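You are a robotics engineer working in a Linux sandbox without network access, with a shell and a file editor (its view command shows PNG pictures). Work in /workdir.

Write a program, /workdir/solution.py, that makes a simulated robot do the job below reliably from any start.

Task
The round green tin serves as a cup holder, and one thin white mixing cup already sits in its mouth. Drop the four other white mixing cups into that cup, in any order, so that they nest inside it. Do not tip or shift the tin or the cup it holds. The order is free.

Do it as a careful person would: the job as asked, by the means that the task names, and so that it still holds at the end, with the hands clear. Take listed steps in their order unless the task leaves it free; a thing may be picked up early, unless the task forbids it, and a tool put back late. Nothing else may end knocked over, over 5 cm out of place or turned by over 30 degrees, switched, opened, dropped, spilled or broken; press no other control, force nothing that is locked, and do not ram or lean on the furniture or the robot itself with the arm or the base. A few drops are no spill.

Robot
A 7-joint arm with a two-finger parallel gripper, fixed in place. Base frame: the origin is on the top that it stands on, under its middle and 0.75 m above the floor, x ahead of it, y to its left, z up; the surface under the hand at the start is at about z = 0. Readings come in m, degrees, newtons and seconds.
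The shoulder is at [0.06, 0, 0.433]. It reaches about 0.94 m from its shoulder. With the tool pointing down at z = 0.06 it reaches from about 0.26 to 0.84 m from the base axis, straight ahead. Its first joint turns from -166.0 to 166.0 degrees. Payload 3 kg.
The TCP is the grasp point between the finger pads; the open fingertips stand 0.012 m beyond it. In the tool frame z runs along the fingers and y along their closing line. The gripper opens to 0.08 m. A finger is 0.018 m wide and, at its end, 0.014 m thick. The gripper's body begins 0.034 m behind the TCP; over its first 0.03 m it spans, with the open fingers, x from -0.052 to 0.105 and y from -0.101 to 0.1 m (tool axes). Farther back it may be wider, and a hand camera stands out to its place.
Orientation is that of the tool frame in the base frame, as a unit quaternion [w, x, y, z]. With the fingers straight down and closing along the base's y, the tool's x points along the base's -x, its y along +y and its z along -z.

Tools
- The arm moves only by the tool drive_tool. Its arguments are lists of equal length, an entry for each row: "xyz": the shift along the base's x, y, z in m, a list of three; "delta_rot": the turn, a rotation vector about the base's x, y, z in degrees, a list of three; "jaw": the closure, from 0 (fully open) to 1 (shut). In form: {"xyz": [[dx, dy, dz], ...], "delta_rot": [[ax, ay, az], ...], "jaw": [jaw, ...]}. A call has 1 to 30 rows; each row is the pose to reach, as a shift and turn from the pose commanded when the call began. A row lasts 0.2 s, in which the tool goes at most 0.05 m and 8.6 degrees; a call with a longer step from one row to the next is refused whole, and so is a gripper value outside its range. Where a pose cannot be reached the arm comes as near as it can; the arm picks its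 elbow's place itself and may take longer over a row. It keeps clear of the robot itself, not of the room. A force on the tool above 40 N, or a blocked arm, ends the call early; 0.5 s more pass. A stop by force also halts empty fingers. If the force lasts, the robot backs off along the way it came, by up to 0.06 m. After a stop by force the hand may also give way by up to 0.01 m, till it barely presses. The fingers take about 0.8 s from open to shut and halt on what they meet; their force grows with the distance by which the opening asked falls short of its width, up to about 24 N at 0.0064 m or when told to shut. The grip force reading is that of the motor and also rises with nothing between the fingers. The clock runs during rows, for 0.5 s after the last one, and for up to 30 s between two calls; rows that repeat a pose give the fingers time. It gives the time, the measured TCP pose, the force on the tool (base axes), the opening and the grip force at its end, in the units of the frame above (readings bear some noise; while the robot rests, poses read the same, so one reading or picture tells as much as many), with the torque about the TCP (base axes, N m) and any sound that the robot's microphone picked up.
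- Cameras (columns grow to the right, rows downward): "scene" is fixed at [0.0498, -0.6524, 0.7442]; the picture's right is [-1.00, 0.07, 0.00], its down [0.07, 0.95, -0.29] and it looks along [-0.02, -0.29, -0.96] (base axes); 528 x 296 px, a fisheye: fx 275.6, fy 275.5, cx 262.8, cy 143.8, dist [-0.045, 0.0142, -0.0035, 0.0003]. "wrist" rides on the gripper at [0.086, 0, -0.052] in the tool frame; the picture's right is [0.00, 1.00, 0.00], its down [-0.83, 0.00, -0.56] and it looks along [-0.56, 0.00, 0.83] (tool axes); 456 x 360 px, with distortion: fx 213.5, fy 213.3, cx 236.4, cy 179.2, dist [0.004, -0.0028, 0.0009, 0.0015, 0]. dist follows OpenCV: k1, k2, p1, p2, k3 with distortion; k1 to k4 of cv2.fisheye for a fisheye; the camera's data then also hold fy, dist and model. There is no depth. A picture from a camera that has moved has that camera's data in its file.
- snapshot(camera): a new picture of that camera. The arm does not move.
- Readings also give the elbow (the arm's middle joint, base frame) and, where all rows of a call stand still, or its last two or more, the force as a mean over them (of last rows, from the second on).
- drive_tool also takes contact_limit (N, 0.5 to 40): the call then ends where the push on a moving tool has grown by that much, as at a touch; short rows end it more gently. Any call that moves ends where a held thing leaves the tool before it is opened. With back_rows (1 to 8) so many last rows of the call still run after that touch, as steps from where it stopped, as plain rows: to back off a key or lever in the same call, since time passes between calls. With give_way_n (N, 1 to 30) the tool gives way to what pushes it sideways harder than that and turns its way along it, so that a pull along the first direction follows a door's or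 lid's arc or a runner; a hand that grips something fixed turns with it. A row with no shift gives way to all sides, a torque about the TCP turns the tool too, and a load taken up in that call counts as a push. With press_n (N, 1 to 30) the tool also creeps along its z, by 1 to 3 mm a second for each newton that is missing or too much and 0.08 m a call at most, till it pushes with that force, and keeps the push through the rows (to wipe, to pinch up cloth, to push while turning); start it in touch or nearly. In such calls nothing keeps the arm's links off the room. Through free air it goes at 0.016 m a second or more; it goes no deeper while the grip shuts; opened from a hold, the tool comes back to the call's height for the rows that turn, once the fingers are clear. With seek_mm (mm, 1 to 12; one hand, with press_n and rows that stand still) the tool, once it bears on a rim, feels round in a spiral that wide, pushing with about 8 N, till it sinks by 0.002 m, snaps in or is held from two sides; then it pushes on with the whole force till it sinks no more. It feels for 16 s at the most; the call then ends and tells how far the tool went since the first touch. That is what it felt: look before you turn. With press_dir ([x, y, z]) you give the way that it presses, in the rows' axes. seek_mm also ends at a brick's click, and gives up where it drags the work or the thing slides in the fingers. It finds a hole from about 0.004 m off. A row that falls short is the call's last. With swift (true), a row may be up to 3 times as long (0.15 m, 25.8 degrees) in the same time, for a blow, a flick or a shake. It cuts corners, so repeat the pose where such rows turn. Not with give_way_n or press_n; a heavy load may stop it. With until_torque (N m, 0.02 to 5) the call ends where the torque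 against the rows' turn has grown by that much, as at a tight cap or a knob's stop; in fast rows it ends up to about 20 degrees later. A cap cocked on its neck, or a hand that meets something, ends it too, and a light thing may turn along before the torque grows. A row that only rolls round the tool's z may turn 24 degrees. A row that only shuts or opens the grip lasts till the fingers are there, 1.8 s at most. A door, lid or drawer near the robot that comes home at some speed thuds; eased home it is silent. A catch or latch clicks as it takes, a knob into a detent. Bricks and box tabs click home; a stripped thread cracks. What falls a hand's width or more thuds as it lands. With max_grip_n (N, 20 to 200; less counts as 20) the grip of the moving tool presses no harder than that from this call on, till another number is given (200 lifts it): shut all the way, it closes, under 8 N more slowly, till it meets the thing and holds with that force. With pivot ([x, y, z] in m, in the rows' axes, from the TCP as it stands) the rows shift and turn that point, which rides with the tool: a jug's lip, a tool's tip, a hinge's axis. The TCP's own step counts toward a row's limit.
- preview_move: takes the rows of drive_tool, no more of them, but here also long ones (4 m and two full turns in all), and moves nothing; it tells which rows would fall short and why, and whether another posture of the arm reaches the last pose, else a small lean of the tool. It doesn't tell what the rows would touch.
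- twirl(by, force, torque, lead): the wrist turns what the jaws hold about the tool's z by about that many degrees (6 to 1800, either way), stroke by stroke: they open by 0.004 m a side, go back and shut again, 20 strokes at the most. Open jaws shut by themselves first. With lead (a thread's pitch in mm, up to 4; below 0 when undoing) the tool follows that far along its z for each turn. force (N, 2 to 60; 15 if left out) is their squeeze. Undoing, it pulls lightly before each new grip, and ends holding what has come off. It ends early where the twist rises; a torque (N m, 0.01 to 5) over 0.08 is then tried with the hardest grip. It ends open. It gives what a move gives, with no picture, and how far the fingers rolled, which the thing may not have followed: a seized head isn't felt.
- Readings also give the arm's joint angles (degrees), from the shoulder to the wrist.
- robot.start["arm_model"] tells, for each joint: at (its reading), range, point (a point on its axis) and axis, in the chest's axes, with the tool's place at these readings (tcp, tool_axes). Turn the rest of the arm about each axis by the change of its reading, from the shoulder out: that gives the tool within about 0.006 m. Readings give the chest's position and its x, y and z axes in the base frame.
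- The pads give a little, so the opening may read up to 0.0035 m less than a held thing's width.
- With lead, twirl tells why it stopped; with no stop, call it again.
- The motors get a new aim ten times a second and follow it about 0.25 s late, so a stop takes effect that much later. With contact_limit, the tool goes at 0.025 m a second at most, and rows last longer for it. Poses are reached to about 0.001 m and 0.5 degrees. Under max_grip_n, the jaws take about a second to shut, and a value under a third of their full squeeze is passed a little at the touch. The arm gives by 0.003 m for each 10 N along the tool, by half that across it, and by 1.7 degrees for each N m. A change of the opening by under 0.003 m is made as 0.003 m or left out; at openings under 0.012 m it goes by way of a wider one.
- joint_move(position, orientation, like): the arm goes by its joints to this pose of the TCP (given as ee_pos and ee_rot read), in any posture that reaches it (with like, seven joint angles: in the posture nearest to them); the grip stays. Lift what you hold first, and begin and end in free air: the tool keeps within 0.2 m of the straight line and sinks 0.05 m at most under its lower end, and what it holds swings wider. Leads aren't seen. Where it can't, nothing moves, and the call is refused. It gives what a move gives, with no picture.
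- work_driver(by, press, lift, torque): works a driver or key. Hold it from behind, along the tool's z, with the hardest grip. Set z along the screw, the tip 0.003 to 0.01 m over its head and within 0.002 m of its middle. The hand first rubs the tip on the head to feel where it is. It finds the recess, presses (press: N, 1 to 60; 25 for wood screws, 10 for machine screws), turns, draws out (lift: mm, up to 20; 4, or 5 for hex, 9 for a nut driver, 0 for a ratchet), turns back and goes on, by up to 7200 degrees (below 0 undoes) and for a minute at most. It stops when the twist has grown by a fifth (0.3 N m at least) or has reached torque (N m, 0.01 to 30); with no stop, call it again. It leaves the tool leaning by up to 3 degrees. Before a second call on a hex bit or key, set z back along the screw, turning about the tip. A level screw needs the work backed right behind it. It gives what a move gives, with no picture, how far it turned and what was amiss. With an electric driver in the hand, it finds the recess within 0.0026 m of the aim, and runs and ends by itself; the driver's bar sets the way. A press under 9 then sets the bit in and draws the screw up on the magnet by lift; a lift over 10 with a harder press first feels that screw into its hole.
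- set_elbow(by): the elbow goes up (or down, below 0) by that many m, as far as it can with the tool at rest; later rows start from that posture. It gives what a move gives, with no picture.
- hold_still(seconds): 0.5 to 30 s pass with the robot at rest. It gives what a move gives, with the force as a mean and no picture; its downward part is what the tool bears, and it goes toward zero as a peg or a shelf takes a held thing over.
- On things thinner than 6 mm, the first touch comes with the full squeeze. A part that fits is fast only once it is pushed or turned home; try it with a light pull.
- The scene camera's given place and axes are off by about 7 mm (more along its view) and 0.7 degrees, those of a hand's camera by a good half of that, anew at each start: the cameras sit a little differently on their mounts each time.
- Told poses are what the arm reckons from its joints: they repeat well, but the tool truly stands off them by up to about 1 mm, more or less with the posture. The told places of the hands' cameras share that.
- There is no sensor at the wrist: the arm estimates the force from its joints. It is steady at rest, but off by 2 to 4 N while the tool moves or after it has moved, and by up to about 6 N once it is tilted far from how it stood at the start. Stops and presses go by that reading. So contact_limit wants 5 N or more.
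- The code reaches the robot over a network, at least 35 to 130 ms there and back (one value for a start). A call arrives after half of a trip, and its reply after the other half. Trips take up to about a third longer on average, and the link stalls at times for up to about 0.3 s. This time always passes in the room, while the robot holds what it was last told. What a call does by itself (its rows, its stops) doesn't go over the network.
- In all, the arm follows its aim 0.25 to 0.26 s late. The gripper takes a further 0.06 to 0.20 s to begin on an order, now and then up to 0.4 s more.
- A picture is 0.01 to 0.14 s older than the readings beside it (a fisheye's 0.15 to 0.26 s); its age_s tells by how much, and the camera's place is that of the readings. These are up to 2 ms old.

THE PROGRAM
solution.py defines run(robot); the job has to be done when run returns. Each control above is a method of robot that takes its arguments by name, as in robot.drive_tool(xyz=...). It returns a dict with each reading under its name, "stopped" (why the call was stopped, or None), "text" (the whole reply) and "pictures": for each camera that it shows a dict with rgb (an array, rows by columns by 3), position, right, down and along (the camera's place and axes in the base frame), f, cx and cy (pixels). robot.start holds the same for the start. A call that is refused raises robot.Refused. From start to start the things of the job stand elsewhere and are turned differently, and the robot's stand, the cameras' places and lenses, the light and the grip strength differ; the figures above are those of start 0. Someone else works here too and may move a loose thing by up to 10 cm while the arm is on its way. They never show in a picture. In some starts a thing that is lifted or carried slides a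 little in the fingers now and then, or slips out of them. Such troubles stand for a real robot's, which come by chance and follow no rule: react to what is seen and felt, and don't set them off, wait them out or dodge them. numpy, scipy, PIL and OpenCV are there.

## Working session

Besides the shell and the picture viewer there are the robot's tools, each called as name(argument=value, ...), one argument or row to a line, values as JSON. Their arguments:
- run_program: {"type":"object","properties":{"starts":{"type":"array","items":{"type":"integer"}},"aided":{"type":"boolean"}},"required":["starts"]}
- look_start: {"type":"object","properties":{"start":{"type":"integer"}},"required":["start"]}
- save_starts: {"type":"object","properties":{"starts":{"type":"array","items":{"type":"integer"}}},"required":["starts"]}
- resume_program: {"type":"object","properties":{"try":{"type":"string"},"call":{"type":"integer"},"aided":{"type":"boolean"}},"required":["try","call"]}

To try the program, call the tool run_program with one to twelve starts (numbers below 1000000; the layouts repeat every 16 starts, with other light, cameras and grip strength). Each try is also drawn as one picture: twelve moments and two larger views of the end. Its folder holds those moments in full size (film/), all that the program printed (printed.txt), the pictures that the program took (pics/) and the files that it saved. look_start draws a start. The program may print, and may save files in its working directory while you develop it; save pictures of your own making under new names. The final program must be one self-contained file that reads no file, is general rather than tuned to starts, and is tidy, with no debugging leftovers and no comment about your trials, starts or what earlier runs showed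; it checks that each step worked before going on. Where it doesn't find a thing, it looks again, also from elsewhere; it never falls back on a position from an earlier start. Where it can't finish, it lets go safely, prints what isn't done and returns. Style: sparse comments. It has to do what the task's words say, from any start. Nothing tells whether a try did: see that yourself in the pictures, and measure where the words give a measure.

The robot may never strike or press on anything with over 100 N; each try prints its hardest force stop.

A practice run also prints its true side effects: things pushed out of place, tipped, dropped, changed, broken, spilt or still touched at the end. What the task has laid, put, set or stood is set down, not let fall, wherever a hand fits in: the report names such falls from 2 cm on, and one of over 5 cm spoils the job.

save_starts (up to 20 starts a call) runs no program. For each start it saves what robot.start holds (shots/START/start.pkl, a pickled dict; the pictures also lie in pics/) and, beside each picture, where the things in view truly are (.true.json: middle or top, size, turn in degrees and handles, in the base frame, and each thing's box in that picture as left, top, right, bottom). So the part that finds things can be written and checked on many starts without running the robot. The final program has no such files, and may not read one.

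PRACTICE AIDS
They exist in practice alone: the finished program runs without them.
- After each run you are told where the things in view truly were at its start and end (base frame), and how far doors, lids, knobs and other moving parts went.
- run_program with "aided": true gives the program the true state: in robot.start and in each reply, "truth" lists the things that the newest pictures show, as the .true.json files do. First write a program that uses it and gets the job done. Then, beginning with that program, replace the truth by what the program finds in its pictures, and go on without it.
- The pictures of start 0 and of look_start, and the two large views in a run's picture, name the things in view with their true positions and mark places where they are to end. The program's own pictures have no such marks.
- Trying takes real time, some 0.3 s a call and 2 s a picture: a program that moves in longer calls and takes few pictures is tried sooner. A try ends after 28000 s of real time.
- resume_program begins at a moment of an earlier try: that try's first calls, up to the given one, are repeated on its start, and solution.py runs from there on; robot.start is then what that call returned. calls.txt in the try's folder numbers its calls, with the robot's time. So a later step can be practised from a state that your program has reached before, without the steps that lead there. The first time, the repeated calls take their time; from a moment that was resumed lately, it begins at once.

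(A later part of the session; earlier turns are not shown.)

run_program(
  starts=[200,201,202,203,204,205,206,207,208,209,210,211],
  aided=true,
)

```text
start 200: the program ran to its end; ended at 231 s after 132 calls; force stops 0; side effects: none; picture: runs/025_start200/film.png
truly, at the start (base frame, m): mixing cup middle [0.745, 0.01, 0.023], turned -44.0 degrees; cup top [0.45, 0.02, 0.1], turned 0.0 degrees; mixing cup middle [0.446, 0.132, 0.023], turned 0.0 degrees; mixing cup middle [0.599, 0.005, 0.023], turned -53.0 degrees; mixing cup middle [0.906, -0.036, 0.023], turned -6.0 degrees; fume fan switch middle [0.372, 0.325, 0.143], turned to -22.0 degrees (shut -22.0, open 22.0); ultrasonic bath lid middle [0.14, 0.33, 0.146], turned 0.0 degrees; fume fan middle [0.37, 0.33, 0.065], turned 20.0 degrees; ultrasonic bath start button middle [0.202, 0.257, 0.047], slid to -0.0 (shut 0.0, open 0.002); ultrasonic bath middle [0.14, 0.309, 0.065], turned 0.0 degrees; parts bin middle [0.28, 0.6, 0.635], turned 0.0 degrees; large gear middle [0.3, 0.2, 0.008], turned 0.0 degrees; sponge middle [0.2, 0.185, 0.016]; small gear middle [0.36, 0.195, 0.008], turned 0.0 degrees; soldering heat dial middle [0.502, 0.434, 0.075], turned to 0.0 degrees (shut 0.0, open 140.0); solder reel middle [0.483, 0.31, 0.013], turned 0.0 degrees
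truly, at the end (base frame, m): mixing cup middle [0.45, 0.02, 0.142], turned -56.0 degrees; cup top [0.45, 0.02, 0.1], turned 0.0 degrees; mixing cup middle [0.45, 0.02, 0.126], turned -75.0 degrees; mixing cup middle [0.45, 0.02, 0.134], turned -65.0 degrees; mixing cup middle [0.45, 0.02, 0.149], turned -47.0 degrees; mixing cup middle [0.45, 0.02, 0.118], turned 0.0 degrees; tea tin middle [0.45, 0.02, 0.06], turned 0.0 degrees; small gear middle [0.36, 0.195, 0.008], turned 0.0 degrees; large gear middle [0.3, 0.2, 0.008], turned 0.0 degrees; circuit board jig middle [0.5, 0.215, 0.007], turned 0.0 degrees; sponge middle [0.2, 0.185, 0.016]; fume fan rotor middle [0.37, 0.329, 0.07], turned to -0.0 degrees (shut 0.0, open 360.0)
truly, parts that move: fume fan switch turns from -22 (shut) to 22 (open) degrees: -22 at the start, -22 to -22 on the way, -22 at the end; ultrasonic bath start button slides from 0 (shut) to 2 (open) mm: -0 at the start, -0 to -0 on the way, -0 at the end; soldering heat dial turns from 0 (shut) to 140 (open) degrees: 0 at the start, 0 to 0 on the way, 0 at the end; fume fan rotor turns from 0 (shut) to 360 (open) degrees: -0 at the start, -0 to -0 on the way, -0 at the end; tweezers leg turns from 0 (shut) to 6 (open) degrees: -0 at the start, -0 to -0 on the way, -0 at the end; soldering station switch turns from -22 (shut) to 22 (open) degrees: -22 at the start, -22 to -22 on the way, -22 at the end; servo tester dial turns from 0 (shut) to 140 (open) degrees: 0 at the start, 0 to 0 on the way, 0 at the end; servo tester switch turns from -22 (shut) to 22 (open) degrees: -22 at the start, -22 to -22 on the way, -22 at the end
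RETRY 93.9
Done: all four cups are nested in the tin's cup.

start 201: the program ran to its end; ended at 200 s after 116 calls; force stops 0; side effects: none; picture: runs/025_start201/film.png
truly, at the start (base frame, m): mixing cup middle [0.588, -0.039, 0.023], turned 103.0 degrees; cup top [0.45, 0.02, 0.1], turned 0.0 degrees; mixing cup middle [0.341, 0.0, 0.023], turned -124.0 degrees; mixing cup middle [0.496, 0.12, 0.023], turned -12.0 degrees; mixing cup middle [0.764, 0.083, 0.023], turned 102.0 degrees; mixing cup middle [0.45, 0.02, 0.117], turned 0.0 degrees; tea tin middle [0.45, 0.02, 0.06], turned 0.0 degrees
truly, at the end (base frame, m): mixing cup middle [0.45, 0.02, 0.14], turned 93.0 degrees; cup top [0.45, 0.02, 0.1], turned 0.0 degrees; mixing cup middle [0.45, 0.02, 0.123], turned -120.0 degrees; mixing cup middle [0.45, 0.02, 0.131], turned -101.0 degrees; mixing cup middle [0.45, 0.02, 0.148], turned 107.0 degrees; mixing cup middle [0.45, 0.02, 0.118], turned 0.0 degrees; tea tin middle [0.45, 0.02, 0.06], turned 0.0 degrees; fume fan switch middle [0.372, 0.325, 0.143], turned to -22.0 degrees (shut -22.0, open 22.0); small gear middle [0.36, 0.195, 0.008], turned 0.0 degrees; large gear middle [0.3, 0.2, 0.008], turned 0.0 degrees; circuit board jig middle [0.5, 0.215, 0.007], turned 0.0 degrees; sponge middle [0.2, 0.185, 0.016]
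truly, parts that move: fume fan switch turns from -22 (shut) to 22 (open) degrees: -22 at the start, -22 to -22 on the way, -22 at the end; fume fan rotor turns from 0 (shut) to 360 (open) degrees: -0 at the start, -0 to -0 on the way, -0 at the end; ultrasonic bath start button slides from 0 (shut) to 2 (open) mm: -0 at the start, -0 to -0 on the way, -0 at the end; tweezers leg turns from 0 (shut) to 6 (open) degrees: -0 at the start, -0 to -0 on the way, -0 at the end; servo tester dial turns from 0 (shut) to 140 (open) degrees: 0 at the start, 0 to 0 on the way, 0 at the end; servo tester switch turns from -22 (shut) to 22 (open) degrees: -22 at the start, -22 to -22 on the way, -22 at the end; charger mode switch turns from -22 (shut) to 22 (open) degrees: -22 at the start, -22 to -22 on the way, -22 at the end; charger start button slides from 0 (shut) to 2 (open) mm: -0 at the start, -0 to -0 on the way, -0 at the end
Done: all four cups are nested in the tin's cup.

start 202: the program ran to its end; ended at 231 s after 132 calls; force stops 0; side effects: none; picture: runs/025_start202/film.png
truly, at the start (base frame, m): mixing cup middle [0.777, 0.066, 0.023], turned -116.0 degrees; cup top [0.45, 0.02, 0.1], turned 0.0 degrees; mixing cup middle [0.218, 0.077, 0.023], turned -101.0 degrees; mixing cup middle [0.584, 0.087, 0.023], turned -140.0 degrees; mixing cup middle [0.92, 0.12, 0.023], turned 42.0 degrees; mixing cup middle [0.45, 0.02, 0.117], turned 0.0 degrees; tea tin middle [0.45, 0.02, 0.06], turned 0.0 degrees; circuit board jig middle [0.5, 0.215, 0.007], turned 0.0 degrees; soldering iron middle [0.615, 0.266, 0.033], turned 0.0 degrees; fume fan rotor middle [0.37, 0.329, 0.07], turned to -0.0 degrees (shut 0.0, open 360.0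); solder reel middle [0.483, 0.31, 0.013], turned 0.0 degrees; soldering iron rest middle [0.615, 0.285, 0.021], turned -180.0 degrees; small gear middle [0.36, 0.195, 0.008], turned 0.0 degrees; fume fan middle [0.37, 0.33, 0.065], turned 20.0 degrees; soldering station switch middle [0.548, 0.427, 0.077], turned to -22.0 degrees (shut -22.0, open 22.0); soldering heat dial middle [0.502, 0.434, 0.075], turned to 0.0 degrees (shut 0.0, open 140.0)
truly, at the end (base frame, m): mixing cup middle [0.45, 0.02, 0.138], turned -164.0 degrees; cup top [0.45, 0.02, 0.1], turned 0.0 degrees; mixing cup middle [0.45, 0.02, 0.131], turned 159.0 degrees; mixing cup middle [0.45, 0.02, 0.126], turned -109.0 degrees; mixing cup middle [0.45, 0.02, 0.144], turned 78.0 degrees; mixing cup middle [0.45, 0.02, 0.118], turned 0.0 degrees; tea tin middle [0.45, 0.02, 0.06], turned 0.0 degrees; small gear middle [0.36, 0.195, 0.008], turned 0.0 degrees; large gear middle [0.3, 0.2, 0.008], turned 0.0 degrees; circuit board jig middle [0.5, 0.215, 0.007], turned 0.0 degrees; sponge middle [0.2, 0.185, 0.016]
truly, parts that move: fume fan rotor turns from 0 (shut) to 360 (open) degrees: -0 at the start, -0 to -0 on the way, -0 at the end; soldering station switch turns from -22 (shut) to 22 (open) degrees: -22 at the start, -22 to -22 on the way, -22 at the end; soldering heat dial turns from 0 (shut) to 140 (open) degrees: 0 at the start, 0 to 0 on the way, 0 at the end; fume fan switch turns from -22 (shut) to 22 (open) degrees: -22 at the start, -22 to -22 on the way, -22 at the end; ultrasonic bath start button slides from 0 (shut) to 2 (open) mm: -0 at the start, -0 to -0 on the way, -0 at the end; tweezers leg turns from 0 (shut) to 6 (open) degrees: -0 at the start, -0 to -0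 on the way, -0 at the end; servo tester switch turns from -22 (shut) to 22 (open) degrees: -22 at the start, -22 to -22 on the way, -22 at the end; charger current dial turns from 0 (shut) to 100 (open) degrees: 0 at the start, 0 to 0 on the way, 0 at the end
RETRY 46.6
Done: all four cups are nested in the tin's cup.

start 203: the program ran to its end; ended at 229 s after 130 calls; force stops 0; side effects: none; picture: runs/025_start203/film.png
truly, at the start (base frame, m): mixing cup middle [0.562, -0.057, 0.023], turned 125.0 degrees; cup top [0.45, 0.02, 0.1], turned 0.0 degrees; mixing cup middle [0.587, 0.078, 0.023], turned 12.0 degrees; mixing cup middle [0.745, 0.109, 0.023], turned -32.0 degrees; fume fan switch middle [0.372, 0.325, 0.143], turned to -22.0 degrees (shut -22.0, open 22.0); fume fan rotor middle [0.37, 0.329, 0.07], turned to -0.0 degrees (shut 0.0, open 360.0); fume fan middle [0.37, 0.33, 0.065], turned 20.0 degrees; mixing cup middle [0.45, 0.02, 0.117], turned 0.0 degrees; soldering heat dial middle [0.502, 0.434, 0.075], turned to 0.0 degrees (shut 0.0, open 140.0); soldering station switch middle [0.548, 0.427, 0.077], turned to -22.0 degrees (shut -22.0, open 22.0); solder reel middle [0.483, 0.31, 0.013], turned 0.0 degrees; ultrasonic bath lid middle [0.14, 0.33, 0.146], turned 0.0 degrees; small gear middle [0.36, 0.195, 0.008], turned 0.0 degrees; circuit board jig middle [0.5, 0.215, 0.007], turned 0.0 degrees; ultrasonic bath start button middle [0.202, 0.257, 0.047], slid to -0.0 (shut 0.0, open 0.002); large gear middle [0.3, 0.2, 0.008], turned 0.0 degrees
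truly, at the end (base frame, m): mixing cup middle [0.45, 0.02, 0.139], turned 119.0 degrees; cup top [0.45, 0.02, 0.1], turned 0.0 degrees; mixing cup middle [0.45, 0.02, 0.131], turned -110.0 degrees; mixing cup middle [0.45, 0.02, 0.125], turned 39.0 degrees; mixing cup middle [0.45, 0.019, 0.144], turned -30.0 degrees; mixing cup middle [0.45, 0.02, 0.118], turned 0.0 degrees; tea tin middle [0.45, 0.02, 0.06], turned 0.0 degrees; small gear middle [0.36, 0.195, 0.008], turned 0.0 degrees; large gear middle [0.3, 0.2, 0.008], turned 0.0 degrees; circuit board jig middle [0.5, 0.215, 0.007], turned 0.0 degrees; sponge middle [0.2, 0.185, 0.016]; fume fan rotor middle [0.37, 0.329, 0.07], turned to -0.0 degrees (shut 0.0, open 360.0)
truly, parts that move: fume fan switch turns from -22 (shut) to 22 (open) degrees: -22 at the start, -22 to -22 on the way, -22 at the end; fume fan rotor turns from 0 (shut) to 360 (open) degrees: -0 at the start, -0 to -0 on the way, -0 at the end; soldering heat dial turns from 0 (shut) to 140 (open) degrees: 0 at the start, 0 to 0 on the way, 0 at the end; soldering station switch turns from -22 (shut) to 22 (open) degrees: -22 at the start, -22 to -22 on the way, -22 at the end; ultrasonic bath start button slides from 0 (shut) to 2 (open) mm: -0 at the start, -0 to -0 on the way, -0 at the end; tweezers leg turns from 0 (shut) to 6 (open) degrees: -0 at the start, -0 to -0 on the way, -0 at the end; servo tester dial turns from 0 (shut) to 140 (open) degrees: 0 at the start, 0 to 0 on the way, 0 at the end; servo tester switch turns from -22 (shut) to 22 (open) degrees: -22 at the start, -22 to -22 on the way, -22 at the end
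RETRY 46.1
Done: all four cups are nested in the tin's cup.

start 204: the program ran to its end; ended at 197 s after 116 calls; force stops 0; side effects: none; picture: runs/025_start204/film.png
truly, at the start (base frame, m): mixing cup middle [0.583, -0.053, 0.023], turned 73.0 degrees; cup top [0.45, 0.02, 0.1], turned 0.0 degrees; mixing cup middle [0.322, -0.069, 0.023], turned -178.0 degrees; mixing cup middle [0.584, 0.112, 0.023], turned 74.0 degrees; mixing cup middle [0.776, 0.098, 0.023], turned 180.0 degrees; fume fan switch middle [0.372, 0.325, 0.143], turned to -22.0 degrees (shut -22.0, open 22.0); mixing cup middle [0.45, 0.02, 0.117], turned 0.0 degrees; fume fan rotor middle [0.37, 0.329, 0.07], turned to -0.0 degrees (shut 0.0, open 360.0); fume fan middle [0.37, 0.33, 0.065], turned 20.0 degrees; spray can middle [0.52, 0.56, 0.661], turned 0.0 degrees; soldering station switch middle [0.548, 0.427, 0.077], turned to -22.0 degrees (shut -22.0, open 22.0); soldering heat dial middle [0.502, 0.434, 0.075], turned to 0.0 degrees (shut 0.0, open 140.0); circuit board jig middle [0.5, 0.215, 0.007], turned 0.0 degrees; tea tin middle [0.45, 0.02, 0.06], turned 0.0 degrees; soldering iron middle [0.615, 0.266, 0.033], turned 0.0 degrees; solder reel middle [0.483, 0.31, 0.013], turned 0.0 degrees
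truly, at the end (base frame, m): mixing cup middle [0.45, 0.02, 0.123], turned 59.0 degrees; cup top [0.45, 0.02, 0.1], turned 0.0 degrees; mixing cup middle [0.45, 0.02, 0.131], turned 139.0 degrees; mixing cup middle [0.45, 0.02, 0.139], turned 35.0 degrees; mixing cup middle [0.45, 0.02, 0.147], turned 167.0 degrees; mixing cup middle [0.45, 0.02, 0.118], turned 0.0 degrees; tea tin middle [0.45, 0.02, 0.06], turned 0.0 degrees; small gear middle [0.36, 0.195, 0.008], turned 0.0 degrees; large gear middle [0.3, 0.2, 0.008], turned 0.0 degrees; circuit board jig middle [0.5, 0.215, 0.007], turned 0.0 degrees; sponge middle [0.2, 0.185, 0.016]
truly, parts that move: fume fan switch turns from -22 (shut) to 22 (open) degrees: -22 at the start, -22 to -22 on the way, -22 at the end; fume fan rotor turns from 0 (shut) to 360 (open) degrees: -0 at the start, -0 to -0 on the way, -0 at the end; soldering station switch turns from -22 (shut) to 22 (open) degrees: -22 at the start, -22 to -22 on the way, -22 at the end; soldering heat dial turns from 0 (shut) to 140 (open) degrees: 0 at the start, 0 to 0 on the way, 0 at the end; ultrasonic bath start button slides from 0 (shut) to 2 (open) mm: -0 at the start, -0 to -0 on the way, -0 at the end; tweezers leg turns from 0 (shut) to 6 (open) degrees: -0 at the start, -0 to -0 on the way, -0 at the end; servo tester dial turns from 0 (shut) to 140 (open) degrees: 0 at the start, 0 to 0 on the way, 0 at the end; servo tester switch turns from -22 (shut) to 22 (open) degrees: -22 at the start, -22 to -22 on the way, -22 at the end
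Done: all four cups are nested in the tin's cup.

start 205: the program ran to its end; ended at 235 s after 131 calls; force stops 0; side effects: none; picture: runs/025_start205/film.png
truly, at the start (base frame, m): mixing cup middle [0.328, -0.419, 0.023], turned -161.0 degrees; cup top [0.297, -0.269, 0.1], turned -45.0 degrees; mixing cup middle [0.112, -0.201, 0.023], turned 148.0 degrees; mixing cup middle [0.457, -0.377, 0.023], turned -150.0 degrees; mixing cup middle [0.695, -0.532, 0.023], turned 1.0 degrees; mixing cup middle [0.297, -0.269, 0.117], turned -45.0 degrees; tea tin middle [0.297, -0.269, 0.06], turned -45.0 degrees
truly, at the end (base frame, m): mixing cup middle [0.297, -0.269, 0.123], turned -166.0 degrees; cup top [0.297, -0.269, 0.1], turned -45.0 degrees; mixing cup middle [0.298, -0.269, 0.134], turned 132.0 degrees; mixing cup middle [0.298, -0.269, 0.129], turned -167.0 degrees; mixing cup middle [0.298, -0.269, 0.142], turned 56.0 degrees; mixing cup middle [0.297, -0.269, 0.118], turned -45.0 degrees; tea tin middle [0.297, -0.269, 0.06], turned -45.0 degrees; small gear middle [0.357, -0.081, 0.008], turned -45.0 degrees; circuit board jig middle [0.47, -0.166, 0.007], turned -45.0 degrees; large gear middle [0.318, -0.035, 0.008], turned -45.0 degrees
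truly, parts that move: fume fan rotor turns from 0 (shut) to 360 (open) degrees: -0 at the start, -0 to -0 on the way, -0 at the end; fume fan switch turns from -22 (shut) to 22 (open) degrees: -22 at the start, -22 to -22 on the way, -22 at the end; ultrasonic bath start button slides from 0 (shut) to 2 (open) mm: -0 at the start, -0 to -0 on the way, -0 at the end; tweezers leg turns from 0 (shut) to 6 (open) degrees: -0 at the start, -0 to -0 on the way, -0 at the end; charger mode switch turns from -22 (shut) to 22 (open) degrees: -22 at the start, -22 to -22 on the way, -22 at the end; servo tester dial turns from 0 (shut) to 140 (open) degrees: 0 at the start, 0 to 0 on the way, 0 at the end; charger start button slides from 0 (shut) to 2 (open) mm: -0 at the start, -0 to -0 on the way, -0 at the end; servo tester switch turns from -22 (shut) to 22 (open) degrees: -22 at the start, -22 to -22 on the way, -22 at the end
RETRY 47.2
Done: all four cups are nested in the tin's cup.

start 206: the program ran to its end; ended at 230 s after 130 calls; force stops 0; side effects: none; picture: runs/025_start206/film.png
truly, at the start (base frame, m): mixing cup middle [0.07, -0.681, 0.023], turned 118.0 degrees; cup top [0.02, -0.45, 0.1], turned -90.0 degrees; mixing cup middle [0.082, -0.201, 0.023], turned 71.0 degrees; mixing cup middle [0.068, -0.558, 0.023], turned -15.0 degrees; mixing cup middle [0.112, -0.863, 0.023], turned -70.0 degrees; mixing cup middle [0.02, -0.45, 0.117], turned -90.0 degrees; tea tin middle [0.02, -0.45, 0.06], turned -90.0 degrees
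truly, at the end (base frame, m): mixing cup middle [0.02, -0.45, 0.131], turned 99.0 degrees; cup top [0.02, -0.45, 0.1], turned -90.0 degrees; mixing cup middle [0.02, -0.45, 0.137], turned -21.0 degrees; mixing cup middle [0.02, -0.45, 0.123], turned -61.0 degrees; mixing cup middle [0.02, -0.449, 0.142], turned -141.0 degrees; mixing cup middle [0.02, -0.45, 0.118], turned -90.0 degrees; tea tin middle [0.02, -0.45, 0.06], turned -90.0 degrees; fume fan switch middle [0.325, -0.372, 0.143], turned to -22.0 degrees (shut -22.0, open 22.0); small gear middle [0.195, -0.36, 0.008], turned -90.0 degrees; large gear middle [0.2, -0.3, 0.008], turned -90.0 degrees; sponge middle [0.185, -0.2, 0.016]; ultrasonic bath start button middle [0.257, -0.202, 0.047], slid to -0.0 (shut 0.0, open 0.002); fume fan rotor middle [0.329, -0.371, 0.07], turned to -0.0 degrees (shut 0.0, open 360.0); ultrasonic bath lid middle [0.33, -0.14, 0.146], turned -90.0 degrees; circuit board jig middle [0.215, -0.5, 0.007], turned -90.0 degrees
truly, parts that move: ultrasonic bath start button slides from 0 (shut) to 2 (open) mm: -0 at the start, -0 to -0 on the way, -0 at the end; fume fan rotor turns from 0 (shut) to 360 (open) degrees: -0 at the start, -0 to -0 on the way, -0 at the end; fume fan switch turns from -22 (shut) to 22 (open) degrees: -22 at the start, -22 to -22 on the way, -22 at the end; tweezers leg turns from 0 (shut) to 6 (open) degrees: -0 at the start, -0 to -0 on the way, -0 at the end; charger mode switch turns from -22 (shut) to 22 (open) degrees: -22 at the start, -22 to -22 on the way, -22 at the end; servo tester dial turns from 0 (shut) to 140 (open) degrees: 0 at the start, 0 to 0 on the way, 0 at the end; charger current dial turns from 0 (shut) to 100 (open)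 degrees: 0 at the start, 0 to 0 on the way, 0 at the end; charger start button slides from 0 (shut) to 2 (open) mm: -0 at the start, -0 to -0 on the way, -0 at the end
RETRY 129.0
Done: all four cups are nested in the tin's cup.

start 207: the program ran to its end; ended at 200 s after 116 calls; force stops 0; side effects: none; picture: runs/025_start207/film.png
truly, at the start (base frame, m): mixing cup middle [0.479, 0.4, 0.023], turned 9.0 degrees; cup top [0.304, 0.332, 0.1], turned 45.0 degrees; mixing cup middle [0.235, 0.206, 0.023], turned 155.0 degrees; mixing cup middle [0.383, 0.489, 0.023], turned -73.0 degrees; mixing cup middle [0.596, 0.694, 0.023], turned -131.0 degrees; mixing cup middle [0.304, 0.332, 0.117], turned 45.0 degrees; tea tin middle [0.304, 0.332, 0.06], turned 45.0 degrees
truly, at the end (base frame, m): mixing cup middle [0.304, 0.333, 0.137], turned 5.0 degrees; cup top [0.304, 0.332, 0.1], turned 45.0 degrees; mixing cup middle [0.304, 0.332, 0.126], turned 122.0 degrees; mixing cup middle [0.304, 0.333, 0.132], turned -118.0 degrees; mixing cup middle [0.304, 0.333, 0.142], turned 154.0 degrees; mixing cup middle [0.304, 0.332, 0.118], turned 45.0 degrees; tea tin middle [0.304, 0.332, 0.06], turned 45.0 degrees; fume fan switch middle [0.033, 0.493, 0.143], turned to -22.0 degrees (shut -22.0, open 22.0); small gear middle [0.117, 0.392, 0.008], turned 45.0 degrees; large gear middle [0.071, 0.354, 0.008], turned 45.0 degrees; sponge middle [0.011, 0.272, 0.016]; circuit board jig middle [0.202, 0.506, 0.007], turned 45.0 degrees
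truly, parts that move: fume fan switch turns from -22 (shut) to 22 (open) degrees: -22 at the start, -22 to -22 on the way, -22 at the end; fume fan rotor turns from 0 (shut) to 360 (open) degrees: -0 at the start, -0 to -0 on the way, -0 at the end; ultrasonic bath start button slides from 0 (shut) to 2 (open) mm: -0 at the start, -0 to -0 on the way, -0 at the end; tweezers leg turns from 0 (shut) to 6 (open) degrees: -0 at the start, -0 to -0 on the way, -0 at the end; servo tester dial turns from 0 (shut) to 140 (open) degrees: 0 at the start, 0 to 0 on the way, 0 at the end; charger current dial turns from 0 (shut) to 100 (open) degrees: 0 at the start, 0 to 0 on the way, 0 at the end; charger mode switch turns from -22 (shut) to 22 (open) degrees: -22 at the start, -22 to -22 on the way, -22 at the end; charger start button slides from 0 (shut) to 2 (open) mm: -0 at the start, -0 to -0 on the way, -0 at the end
Done: all four cups are nested in the tin's cup.

start 208: the program ran to its end; ended at 228 s after 130 calls; force stops 0; side effects: none; picture: runs/025_start208/film.png
truly, at the start (base frame, m): mixing cup middle [0.125, -0.485, 0.023], turned -83.0 degrees; cup top [0.02, -0.45, 0.1], turned -90.0 degrees; mixing cup middle [0.042, -0.214, 0.023], turned -168.0 degrees; mixing cup middle [0.07, -0.644, 0.023], turned 56.0 degrees; mixing cup middle [0.086, -0.798, 0.023], turned -86.0 degrees; mixing cup middle [0.02, -0.45, 0.117], turned -90.0 degrees; tea tin middle [0.02, -0.45, 0.06], turned -90.0 degrees; fume fan switch middle [0.325, -0.372, 0.143], turned to -22.0 degrees (shut -22.0, open 22.0); circuit board jig middle [0.215, -0.5, 0.007], turned -90.0 degrees; small gear middle [0.195, -0.36, 0.008], turned -90.0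 degrees
truly, at the end (base frame, m): mixing cup middle [0.02, -0.45, 0.126], turned -169.0 degrees; cup top [0.02, -0.45, 0.1], turned -90.0 degrees; mixing cup middle [0.02, -0.45, 0.137], turned 157.0 degrees; mixing cup middle [0.02, -0.45, 0.131], turned 39.0 degrees; mixing cup middle [0.02, -0.45, 0.142], turned -142.0 degrees; mixing cup middle [0.02, -0.45, 0.118], turned -90.0 degrees; tea tin middle [0.02, -0.45, 0.06], turned -90.0 degrees; small gear middle [0.195, -0.36, 0.008], turned -90.0 degrees; large gear middle [0.2, -0.3, 0.008], turned -90.0 degrees; sponge middle [0.185, -0.2, 0.016]; ultrasonic bath start button middle [0.257, -0.202, 0.047], slid to -0.0 (shut 0.0, open 0.002); fume fan rotor middle [0.329, -0.371, 0.07], turned to -0.0 degrees (shut 0.0, open 360.0); ultrasonic bath lid middle [0.33, -0.14, 0.146], turned -90.0 degrees; circuit board jig middle [0.215, -0.5, 0.007], turned -90.0 degrees
truly, parts that move: fume fan switch turns from -22 (shut) to 22 (open) degrees: -22 at the start, -22 to -22 on the way, -22 at the end; ultrasonic bath start button slides from 0 (shut) to 2 (open) mm: -0 at the start, -0 to -0 on the way, -0 at the end; fume fan rotor turns from 0 (shut) to 360 (open) degrees: -0 at the start, -0 to -0 on the way, -0 at the end; tweezers leg turns from 0 (shut) to 6 (open) degrees: -0 at the start, -0 to -0 on the way, -0 at the end; charger mode switch turns from -22 (shut) to 22 (open) degrees: -22 at the start, -22 to -22 on the way, -22 at the end; charger start button slides from 0 (shut) to 2 (open) mm: -0 at the start, -0 to -0 on the way, -0 at the end; charger current dial turns from 0 (shut) to 100 (open) degrees: 0 at the start, 0 to 0 on the way, 0 at the end; soldering heat dial turns from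 0 (shut) to 140 (open) degrees: 0 at the start, 0 to 0 on the way, 0 at the end
RETRY 49.5
Done: all four cups are nested in the tin's cup.

start 209: the program ran to its end; ended at 230 s after 130 calls; force stops 0; side effects: none; picture: runs/025_start209/film.png
truly, at the start (base frame, m): mixing cup middle [0.578, -0.043, 0.023], turned 114.0 degrees; cup top [0.45, 0.02, 0.1], turned 0.0 degrees; mixing cup middle [0.242, -0.052, 0.023], turned -152.0 degrees; mixing cup middle [0.694, 0.112, 0.023], turned -37.0 degrees; mixing cup middle [0.868, 0.041, 0.023], turned -177.0 degrees; mixing cup middle [0.45, 0.02, 0.117], turned 0.0 degrees; tea tin middle [0.45, 0.02, 0.06], turned 0.0 degrees; fume fan switch middle [0.372, 0.325, 0.143], turned to -22.0 degrees (shut -22.0, open 22.0)
truly, at the end (base frame, m): mixing cup middle [0.45, 0.02, 0.126], turned 105.0 degrees; cup top [0.45, 0.02, 0.1], turned 0.0 degrees; mixing cup middle [0.45, 0.02, 0.132], turned -165.0 degrees; mixing cup middle [0.45, 0.02, 0.137], turned -75.0 degrees; mixing cup middle [0.45, 0.02, 0.142], turned 138.0 degrees; mixing cup middle [0.45, 0.02, 0.118], turned 0.0 degrees; tea tin middle [0.45, 0.02, 0.06], turned 0.0 degrees; small gear middle [0.36, 0.195, 0.008], turned 0.0 degrees; large gear middle [0.3, 0.2, 0.008], turned 0.0 degrees; circuit board jig middle [0.5, 0.215, 0.007], turned 0.0 degrees; sponge middle [0.2, 0.185, 0.016]; fume fan rotor middle [0.37, 0.329, 0.07], turned to -0.0 degrees (shut 0.0, open 360.0)
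truly, parts that move: fume fan switch turns from -22 (shut) to 22 (open) degrees: -22 at the start, -22 to -22 on the way, -22 at the end; fume fan rotor turns from 0 (shut) to 360 (open) degrees: -0 at the start, -0 to -0 on the way, -0 at the end; ultrasonic bath start button slides from 0 (shut) to 2 (open) mm: -0 at the start, -0 to -0 on the way, -0 at the end; tweezers leg turns from 0 (shut) to 6 (open) degrees: -0 at the start, -0 to -0 on the way, -0 at the end; charger mode switch turns from -22 (shut) to 22 (open) degrees: -22 at the start, -22 to -22 on the way, -22 at the end; servo tester switch turns from -22 (shut) to 22 (open) degrees: -22 at the start, -22 to -22 on the way, -22 at the end; charger start button slides from 0 (shut) to 2 (open) mm: -0 at the start, -0 to -0 on the way, -0 at the end; servo tester dial turns from 0 (shut) to 140 (open) degrees: 0 at the start, 0 to 0 on the way, 0 at the end
RETRY 47.4
Done: all four cups are nested in the tin's cup.

start 210: the program ran to its end; ended at 245 s after 134 calls; force stops 0; side effects: none; picture: runs/025_start210/film.png
truly, at the start (base frame, m): mixing cup middle [0.594, -0.063, 0.023], turned -114.0 degrees; cup top [0.45, 0.02, 0.1], turned 0.0 degrees; mixing cup middle [0.261, -0.06, 0.023], turned 94.0 degrees; mixing cup middle [0.688, 0.113, 0.023], turned -26.0 degrees; mixing cup middle [0.821, 0.049, 0.023], turned -34.0 degrees; mixing cup middle [0.45, 0.02, 0.117], turned 0.0 degrees; tea tin middle [0.45, 0.02, 0.06], turned 0.0 degrees
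truly, at the end (base frame, m): mixing cup middle [0.45, 0.02, 0.125], turned -127.0 degrees; cup top [0.45, 0.02, 0.1], turned 0.0 degrees; mixing cup middle [0.45, 0.02, 0.13], turned 111.0 degrees; mixing cup middle [0.45, 0.02, 0.136], turned -41.0 degrees; mixing cup middle [0.45, 0.02, 0.141], turned -72.0 degrees; mixing cup middle [0.45, 0.02, 0.118], turned 0.0 degrees; tea tin middle [0.45, 0.02, 0.06], turned 0.0 degrees; small gear middle [0.36, 0.195, 0.008], turned 0.0 degrees; large gear middle [0.3, 0.2, 0.008], turned 0.0 degrees; circuit board jig middle [0.5, 0.215, 0.007], turned 0.0 degrees; sponge middle [0.2, 0.185, 0.016]; fume fan rotor middle [0.37, 0.329, 0.07], turned to -0.0 degrees (shut 0.0, open 360.0)
truly, parts that move: fume fan rotor turns from 0 (shut) to 360 (open) degrees: -0 at the start, -0 to -0 on the way, -0 at the end; fume fan switch turns from -22 (shut) to 22 (open) degrees: -22 at the start, -22 to -22 on the way, -22 at the end; ultrasonic bath start button slides from 0 (shut) to 2 (open) mm: -0 at the start, -0 to -0 on the way, -0 at the end; tweezers leg turns from 0 (shut) to 6 (open) degrees: -0 at the start, -0 to -0 on the way, -0 at the end; servo tester dial turns from 0 (shut) to 140 (open) degrees: 0 at the start, 0 to 0 on the way, 0 at the end; servo tester switch turns from -22 (shut) to 22 (open) degrees: -22 at the start, -22 to -22 on the way, -22 at the end; charger mode switch turns from -22 (shut) to 22 (open) degrees: -22 at the start, -22 to -22 on the way, -22 at the end; charger start button slides from 0 (shut) to 2 (open) mm: -0 at the start, -0 to -0 on the way, -0 at the end
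RETRY 45.6
Done: all four cups are nested in the tin's cup.

start 211: the program ran to its end; ended at 289 s after 170 calls; force stops 0; side effects: none; picture: runs/025_start211/film.png
truly, at the start (base frame, m): mixing cup middle [0.319, -0.404, 0.023], turned -169.0 degrees; cup top [0.297, -0.269, 0.1], turned -45.0 degrees; mixing cup middle [0.119, -0.167, 0.023], turned 40.0 degrees; mixing cup middle [0.472, -0.343, 0.023], turned -144.0 degrees; mixing cup middle [0.473, -0.517, 0.023], turned 107.0 degrees; fume fan switch middle [0.457, 0.003, 0.143], turned to -22.0 degrees (shut -22.0, open 22.0); fume fan rotor middle [0.459, 0.006, 0.07], turned to -0.0 degrees (shut 0.0, open 360.0); fume fan middle [0.46, 0.007, 0.065], turned -25.0 degrees; ultrasonic bath lid middle [0.297, 0.17, 0.146], turned -45.0 degrees; soldering heat dial middle [0.627, -0.012, 0.075], turned to 0.0 degrees (shut 0.0, open 140.0); soldering station switch middle [0.654, -0.05, 0.077], turned to -22.0 degrees (shut -22.0, open 22.0); solder reel middle [0.525, -0.087, 0.013], turned -45.0 degrees; small gear middle [0.357, -0.081, 0.008], turned -45.0 degrees; large gear middle [0.318, -0.035, 0.008], turned -45.0 degrees; mixing cup middle [0.297, -0.269, 0.117], turned -45.0 degrees; circuit board jig middle [0.47, -0.166, 0.007], turned -45.0 degrees
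truly, at the end (base frame, m): mixing cup middle [0.297, -0.268, 0.123], turned 168.0 degrees; cup top [0.297, -0.269, 0.1], turned -45.0 degrees; mixing cup middle [0.297, -0.268, 0.136], turned -5.0 degrees; mixing cup middle [0.297, -0.268, 0.13], turned -154.0 degrees; mixing cup middle [0.298, -0.269, 0.141], turned 84.0 degrees; mixing cup middle [0.297, -0.269, 0.118], turned -45.0 degrees; tea tin middle [0.297, -0.269, 0.06], turned -45.0 degrees; small gear middle [0.357, -0.081, 0.008], turned -45.0 degrees; circuit board jig middle [0.47, -0.166, 0.007], turned -45.0 degrees; large gear middle [0.318, -0.035, 0.008], turned -45.0 degrees
truly, parts that move: fume fan switch turns from -22 (shut) to 22 (open) degrees: -22 at the start, -22 to -22 on the way, -22 at the end; fume fan rotor turns from 0 (shut) to 360 (open) degrees: -0 at the start, -0 to -0 on the way, -0 at the end; soldering heat dial turns from 0 (shut) to 140 (open) degrees: 0 at the start, 0 to 0 on the way, 0 at the end; soldering station switch turns from -22 (shut) to 22 (open) degrees: -22 at the start, -22 to -22 on the way, -22 at the end; ultrasonic bath start button slides from 0 (shut) to 2 (open) mm: -0 at the start, -0 to -0 on the way, -0 at the end; tweezers leg turns from 0 (shut) to 6 (open) degrees: -0 at the start, -0 to -0 on the way, -0 at the end; charger mode switch turns from -22 (shut) to 22 (open) degrees: -22 at the start, -22 to -22 on the way, -22 at the end; charger start button slides from 0 (shut) to 2 (open) mm: -0 at the start, -0 to -0 on the way, -0 at the end
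SLID 0.22 [ 0.001 -0.001 -0.005] sight
RETRY 188.3
SLID 0.29 [-0.    -0.    -0.003] sight
RETRY 233.4
Done: all four cups are nested in the tin's cup.
```

```bash
cd /workdir && awk '/^pinch/{n++} n>=4' runs/025_start211/log.txt | cut -c1-250 | grep -v "^preview every" | head -75
```

```text
pinch [ 0.4741 -0.5178  0.046 ] (60, 1, 0, 0) 0.3254 0.0283 [ 0.4939 -0.4835  0.245 ]
drive [ 0.4938 -0.4834  0.2448] [ 18. -14.  -5.] err [-0.1  0.1 -0.2] 0.2 F [-1.5, 0.3, 1.4] w 0.034  [ -9  37 -39 108  12  40 -22] 161.7
drive [ 0.4959 -0.4793  0.1449] [ 18. -14.  -5.] err [-0.3  0.3  0.4] 0.2 F [-0.4, 0.2, 1.8] w 0.034  [-14  47 -32 106  17  31 -22] 163.2
PIC 29 confirm [([0.297, -0.268, 0.123], 0), ([0.297, -0.268, 0.136], 0), ([0.297, -0.268, 0.13], 0), ([0.473, -0.517, 0.023], 0), ([0.297, -0.269, 0.118], 0)]
confirm 0.7559 [ 0.4713 -0.5153  0.0453] []
drive [ 0.4945 -0.4747  0.0779] [ 17. -14.  -4.] err [-0.4 -0.2  0.4] 0.2 F [-0.8, -0.1, 3.2] w 0.034  [-17  55 -28 103  19  26 -22] 166.9
PIC 30 confirm [([0.297, -0.268, 0.123], 0), ([0.297, -0.268, 0.136], 0), ([0.297, -0.268, 0.13], 0), ([0.473, -0.517, 0.023], 0), ([0.297, -0.269, 0.118], 0)]
confirm 0.8281 [ 0.4707 -0.5145  0.0458] []
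drive [ 0.4937 -0.4736  0.0781] [ 18. -14.  -5.] err [-0.5  0.   0.6] 0.2 F [0.3, -0.6, 2.7] w 0.034  [-17  54 -28 104  19  25 -22] 168.4
drive [ 0.4899 -0.48    0.0491] [ 18. -14.  -5.] err [-0.6  0.1  0.7] 0.2 F [0.8, -0.2, 1.8] w 0.034  [-20  58 -26 101  20  24 -22] 170.3
drive [ 0.49   -0.48    0.0493] [ 18. -14.  -5.] err [-0.5  0.1  0.9] 0.2 F [1.1, -0.2, 2.3] w 0.0  [-20  58 -26 101  20  24 -22] 171.5
drive [ 0.4897 -0.4797  0.061 ] [ 18. -14.  -5.] err [-0.8  0.4  0.6] 0.2 F [-0.2, -0.5, 1.4] w 0.0  [-19  57 -27 102  19  24 -22] 172.7
PIC 31 pick [([0.297, -0.268, 0.123], 0), ([0.297, -0.268, 0.136], 0), ([0.297, -0.268, 0.13], 0), ([0.472, -0.515, 0.035], 0), ([0.297, -0.269, 0.118], 0)]
held 0.7398 [array([ 0.0002, -0.0373,  0.0138]), array([ 0.0038, -0.2397, -0.9708])]
drive [ 0.4934 -0.4836  0.2454] [ 18. -14.  -5.] err [-0.5 -0.1  0.4] 0.2 F [-0.1, -0.4, -0.1] w 0.0  [-10  36 -39 108  12  40 -21] 175.7
drive [ 0.3257 -0.2408  0.2559] [ -7. -14.   2.] err [ 0.3 -0.   0.9] 0.4 F [0.5, -2.2, 1.8] w 0.0  [ 18 -20 -60 158 -47  44  46] 179.3
PIC 32 sight [([0.297, -0.268, 0.123], 0), ([0.297, -0.268, 0.136], 0), ([0.297, -0.268, 0.13], 0), ([0.475, -0.409, 0.023], 0), ([0.297, -0.269, 0.118], 0)]
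held 0.217 [array([ 0.0017, -0.0381,  0.0089]), array([-0.2242, -0.2203, -0.9493])]
drive [ 0.3257 -0.2409  0.2559] [ -6. -14.   2.] err [ 0.3 -0.1  0.9] 0.3 F [0.5, -2.2, 1.8] w 0.0  [ 18 -20 -60 158 -47  44  46] 182.7
drive [ 0.2881 -0.2611  0.2488] [10. -0. -0.] err [-0.3 -0.1  0.7] 0.2 F [1.3, 0.7, 1.3] w 0.0796  [ 13 -31 -72 162 -50  40  25] 184.1
PIC 33 measure_top [([0.297, -0.268, 0.123], 0), ([0.297, -0.268, 0.136], 0), ([0.297, -0.268, 0.13], 0), ([0.475, -0.409, 0.023], 0), ([0.297, -0.269, 0.118], 0)]
drive [ 0.2774 -0.2994  0.2902] [115.   0.  -0.] err [-0.5  0.   0.6] 0.4 F [0.6, -0.8, 1.0] w 0.0796  [ 16 -54 -76 155 -61  63 -72] 188.3
PIC 34 measure_top [([0.297, -0.268, 0.123], 0), ([0.297, -0.268, 0.136], 0), ([0.297, -0.268, 0.13], 0), ([0.475, -0.409, 0.023], 0), ([0.297, -0.269, 0.118], 0)]
measure (0.582678982287366, array([ 0.2946, -0.2675,  0.1593]), array([-0.0157, -0.0118,  0.9998]))
rise 0.0002 1.1263 [-0.001  -0.0007  0.0002]
drive [ 0.2774 -0.2993  0.2901] [115.   0.  -0.] err [-0.5  0.1  0.5] 0.4 F [0.6, -0.9, 0.9] w 0.0796  [ 16 -54 -76 155 -61  63 -72] 190.1
drive [ 0.2781 -0.2469  0.3104] [-0. -0. 25.] err [-0.4  0.4  0.4] 0.3 F [-0.1, -1.9, 2.2] w 0.0796  [ 15 -27 -64 148 -22  72  20] 194.7
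PIC 35 survey [([0.297, -0.268, 0.123], 0), ([0.297, -0.268, 0.136], 0), ([0.297, -0.268, 0.13], 0), ([0.475, -0.409, 0.023], 0), ([0.297, -0.269, 0.118], 0)]
drive [ 0.3781 -0.3594  0.3207] [-0.  0. 12.] err [0.3 0.3 0.7] 0.3 F [-0.4, 0.3, 2.3] w 0.0796  [  56  -14 -103  130  -15   60   12] 196.6
PIC 36 survey [([0.297, -0.268, 0.123], 0), ([0.297, -0.268, 0.136], 0), ([0.297, -0.268, 0.13], 0), ([0.475, -0.409, 0.023], 0), ([0.297, -0.269, 0.118], 0)]
drive [ 0.4966 -0.4944  0.2601] [-0.  0.  0.] err [-0.4  0.2  0.1] 0.3 F [-0.3, 0.3, -0.3] w 0.0796  [  88  -44 -129   99  -40   57   24] 198.6
PIC 37 survey [([0.297, -0.268, 0.123], 0), ([0.297, -0.268, 0.136], 0), ([0.297, -0.268, 0.13], 0), ([0.475, -0.409, 0.023], 0), ([0.297, -0.269, 0.118], 0)]
survey [(0.7123142037657277, array([ 0.4737, -0.4074,  0.046 ]))]
pinch [ 0.4737 -0.4074  0.046 ] (240, -1, 0, 0) 0.3242 0.0283 [ 0.4539 -0.4417  0.245 ]
drive [ 0.4539 -0.4422  0.246 ] [18. 14.  5.] err [ 0.  -0.5  1. ] 0.2 F [-0.1, -0.2, 0.7] w 0.0343  [  72  -46 -118  112  -33   54   -1] 205.8
drive [ 0.4514 -0.4455  0.1452] [19. 14.  5.] err [-0.2  0.1  0.7] 0.2 F [-0.8, -0.7, 1.7] w 0.0343  [  79  -55 -128  110  -40   46    1] 207.4
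PIC 38 confirm [([0.297, -0.268, 0.123], 0), ([0.297, -0.268, 0.136], 0), ([0.297, -0.268, 0.13], 0), ([0.475, -0.409, 0.023], 0), ([0.297, -0.269, 0.118], 0)]
confirm 0.6957 [ 0.4736 -0.4072  0.0463] []
drive [ 0.4495 -0.4474  0.0775] [19. 14.  5.] err [-0.5  0.6  0. ] 0.2 F [-0.7, -0.1, 3.0] w 0.0343  [  83  -62 -135  106  -44   41    1] 211.2
PIC 39 confirm [([0.297, -0.268, 0.123], 0), ([0.297, -0.268, 0.136], 0), ([0.297, -0.268, 0.13], 0), ([0.475, -0.409, 0.023], 0), ([0.297, -0.269, 0.118], 0)]
confirm 0.6593 [ 0.4734 -0.4072  0.0459] []
drive [ 0.4494 -0.4474  0.0775] [19. 14.  5.] err [-0.5  0.6  0. ] 0.2 F [-0.7, -0.1, 2.9] w 0.0343  [  83  -62 -135  106  -44   41    1] 212.6
drive [ 0.4538 -0.4409  0.049 ] [18. 14.  5.] err [0.2 0.6 0.6] 0.1 F [0.2, -0.8, 1.0] w 0.0343  [  86  -64 -137  104  -46   39    2] 214.6
drive [ 0.4538 -0.441   0.0493] [18. 14.  5.] err [0.2 0.5 0.9] 0.2 F [0.3, -0.6, 1.9] w 0.0  [  86  -64 -137  104  -46   39    2] 215.7
drive [ 0.4535 -0.4411  0.0609] [18. 14.  5.] err [-0.1  0.4  0.5] 0.2 F [0.6, 0.1, 0.6] w 0.0  [  85  -63 -136  105  -45   40    2] 217.0
PIC 40 pick [([0.297, -0.268, 0.123], 0), ([0.297, -0.268, 0.136], 0), ([0.297, -0.268, 0.13], 0), ([0.474, -0.406, 0.035], 2), ([0.297, -0.269, 0.118], 0)]
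held 0.5987 [array([0.0021, 0.0383, 0.014 ]), array([ 0.0434,  0.2217, -0.9742])]
drive [ 0.4535 -0.4413  0.2454] [18. 14.  5.] err [-0.4  0.4  0.4] 0.2 F [0.0, 0.3, -0.3] w 0.0  [  72  -46 -118  112  -33   54   -1] 221.4
drive [ 0.267  -0.2953  0.2557] [ 6. 12.  4.] err [0.  0.1 0.7] 0.3 F [-0.1, -0.7, 1.2] w 0.0  [  9 -31 -76 159 -30  39   9] 224.4
PIC 41 sight [([0.297, -0.268, 0.123], 0), ([0.297, -0.268, 0.136], 0), ([0.297, -0.268, 0.13], 0), ([0.492, -0.403, 0.023], 0), ([0.297, -0.269, 0.118], 0)]
held 0.2883 [array([0.002 , 0.0379, 0.0114]), array([-0.2821,  0.2473, -0.927 ])]
drive [ 0.267  -0.2953  0.2557] [ 6. 12.  4.] err [0.  0.1 0.7] 0.2 F [-0.1, -0.6, 1.2] w 0.0  [  9 -31 -76 159 -30  39   9] 227.8
drive [ 0.2885 -0.2606  0.2482] [10.  0. -0.] err [0.1 0.4 0.1] 0.1 F [0.5, -0.4, 1.1] w 0.0797  [  6 -24 -64 164 -40  34  18] 229.1
PIC 42 measure_top [([0.297, -0.268, 0.123], 0), ([0.297, -0.268, 0.136], 0), ([0.297, -0.268, 0.13], 0), ([0.492, -0.403, 0.023], 0), ([0.297, -0.269, 0.118], 0)]
drive [ 0.2771 -0.2992  0.2899] [116.   0.  -0.] err [-0.8  0.2  0.3] 0.3 F [0.2, 0.2, 0.6] w 0.0797  [ 13 -46 -73 156 -56  56 -76] 233.4
PIC 43 measure_top [([0.297, -0.268, 0.123], 0), ([0.297, -0.268, 0.136], 0), ([0.297, -0.268, 0.13], 0), ([0.492, -0.403, 0.023], 0), ([0.297, -0.269, 0.118], 0)]
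measure (0.5876129485635667, array([ 0.2947, -0.2675,  0.1594]), array([-0.0167, -0.0149,  0.9997]))
rise 0.0004 1.2814 [-0.0009 -0.0008  0.0004]
drive [ 0.2771 -0.2992  0.2899] [116.   0.  -0.] err [-0.8  0.2  0.3] 0.3 F [0.1, 0.2, 0.6] w 0.0797  [ 13 -46 -73 156 -56  56 -76] 235.2
drive [ 0.2783 -0.2474  0.3107] [-0.  0. 25.] err [-0.2 -0.1  0.7] 0.1 F [0.0, -2.2, 3.2] w 0.0797  [  9 -22 -58 148 -17  71  15] 239.8
PIC 44 survey [([0.297, -0.268, 0.123], 0), ([0.297, -0.268, 0.136], 0), ([0.297, -0.268, 0.13], 0), ([0.492, -0.403, 0.023], 0), ([0.297, -0.269, 0.118], 0)]
drive [ 0.3781 -0.3597  0.3205] [ 0.  0. 12.] err [0.3 0.  0.5] 0.1 F [-1.7, -1.3, 3.4] w 0.0797  [ 16   8 -66 130   8  59  -6] 241.7
PIC 45 survey [([0.297, -0.268, 0.123], 0), ([0.297, -0.268, 0.136], 0), ([0.297, -0.268, 0.13], 0), ([0.492, -0.403, 0.023], 0), ([0.297, -0.269, 0.118], 0)]
drive [ 0.4965 -0.4939  0.2601] [ 0. -0.  0.] err [-0.5  0.7  0.1] 0.1 F [-0.8, 1.2, 2.2] w 0.0797  [-10  41 -46 100  35  55 -21] 243.8
PIC 46 survey [([0.297, -0.268, 0.123], 0), ([0.297, -0.268, 0.136], 0), ([0.297, -0.268, 0.13], 0), ([0.492, -0.403, 0.023], 0), ([0.297, -0.269, 0.118], 0)]
survey [(0.7112002171281189, array([ 0.4898, -0.4022,  0.046 ]))]
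pinch [ 0.4898 -0.4022  0.046 ] (240, -1, 0, 0) 0.3341 0.0283 [ 0.47   -0.4365  0.245 ]
drive [ 0.4702 -0.4363  0.2456] [17. 14.  4.] err [0.2 0.2 0.6] 0.2 F [-0.5, -0.8, 1.0] w 0.0337  [-14  32 -39 110  41  57 -46] 251.0
drive [ 0.4676 -0.4404  0.1451] [17. 14.  4.] err [-0.2  0.1  0.6] 0.1 F [-0.2, -1.1, 1.2] w 0.0337  [-20  43 -32 108  49  50 -53] 252.5
PIC 47 confirm [([0.297, -0.268, 0.123], 0), ([0.297, -0.268, 0.136], 0), ([0.297, -0.268, 0.13], 0), ([0.492, -0.403, 0.023], 0), ([0.297, -0.269, 0.118], 0)]
confirm 0.6626 [ 0.4895 -0.4019  0.046 ] []
drive [ 0.4653 -0.4426  0.0781] [18. 14.  4.] err [-0.6  0.1  0.6] 0.1 F [-0.4, -0.5, 0.8] w 0.0337  [-23  51 -28 104  54  47 -56] 256.3
PIC 48 confirm [([0.297, -0.268, 0.123], 0), ([0.297, -0.268, 0.136], 0), ([0.297, -0.268, 0.13], 0), ([0.492, -0.403, 0.023], 0), ([0.297, -0.269, 0.118], 0)]
confirm 0.6143 [ 0.4895 -0.402   0.0455] []
drive [ 0.4653 -0.4426  0.0781] [18. 14.  4.] err [-0.6  0.2  0.6] 0.1 F [-0.3, -0.5, 0.7] w 0.0337  [-23  51 -28 104  54  47 -56] 257.9
```

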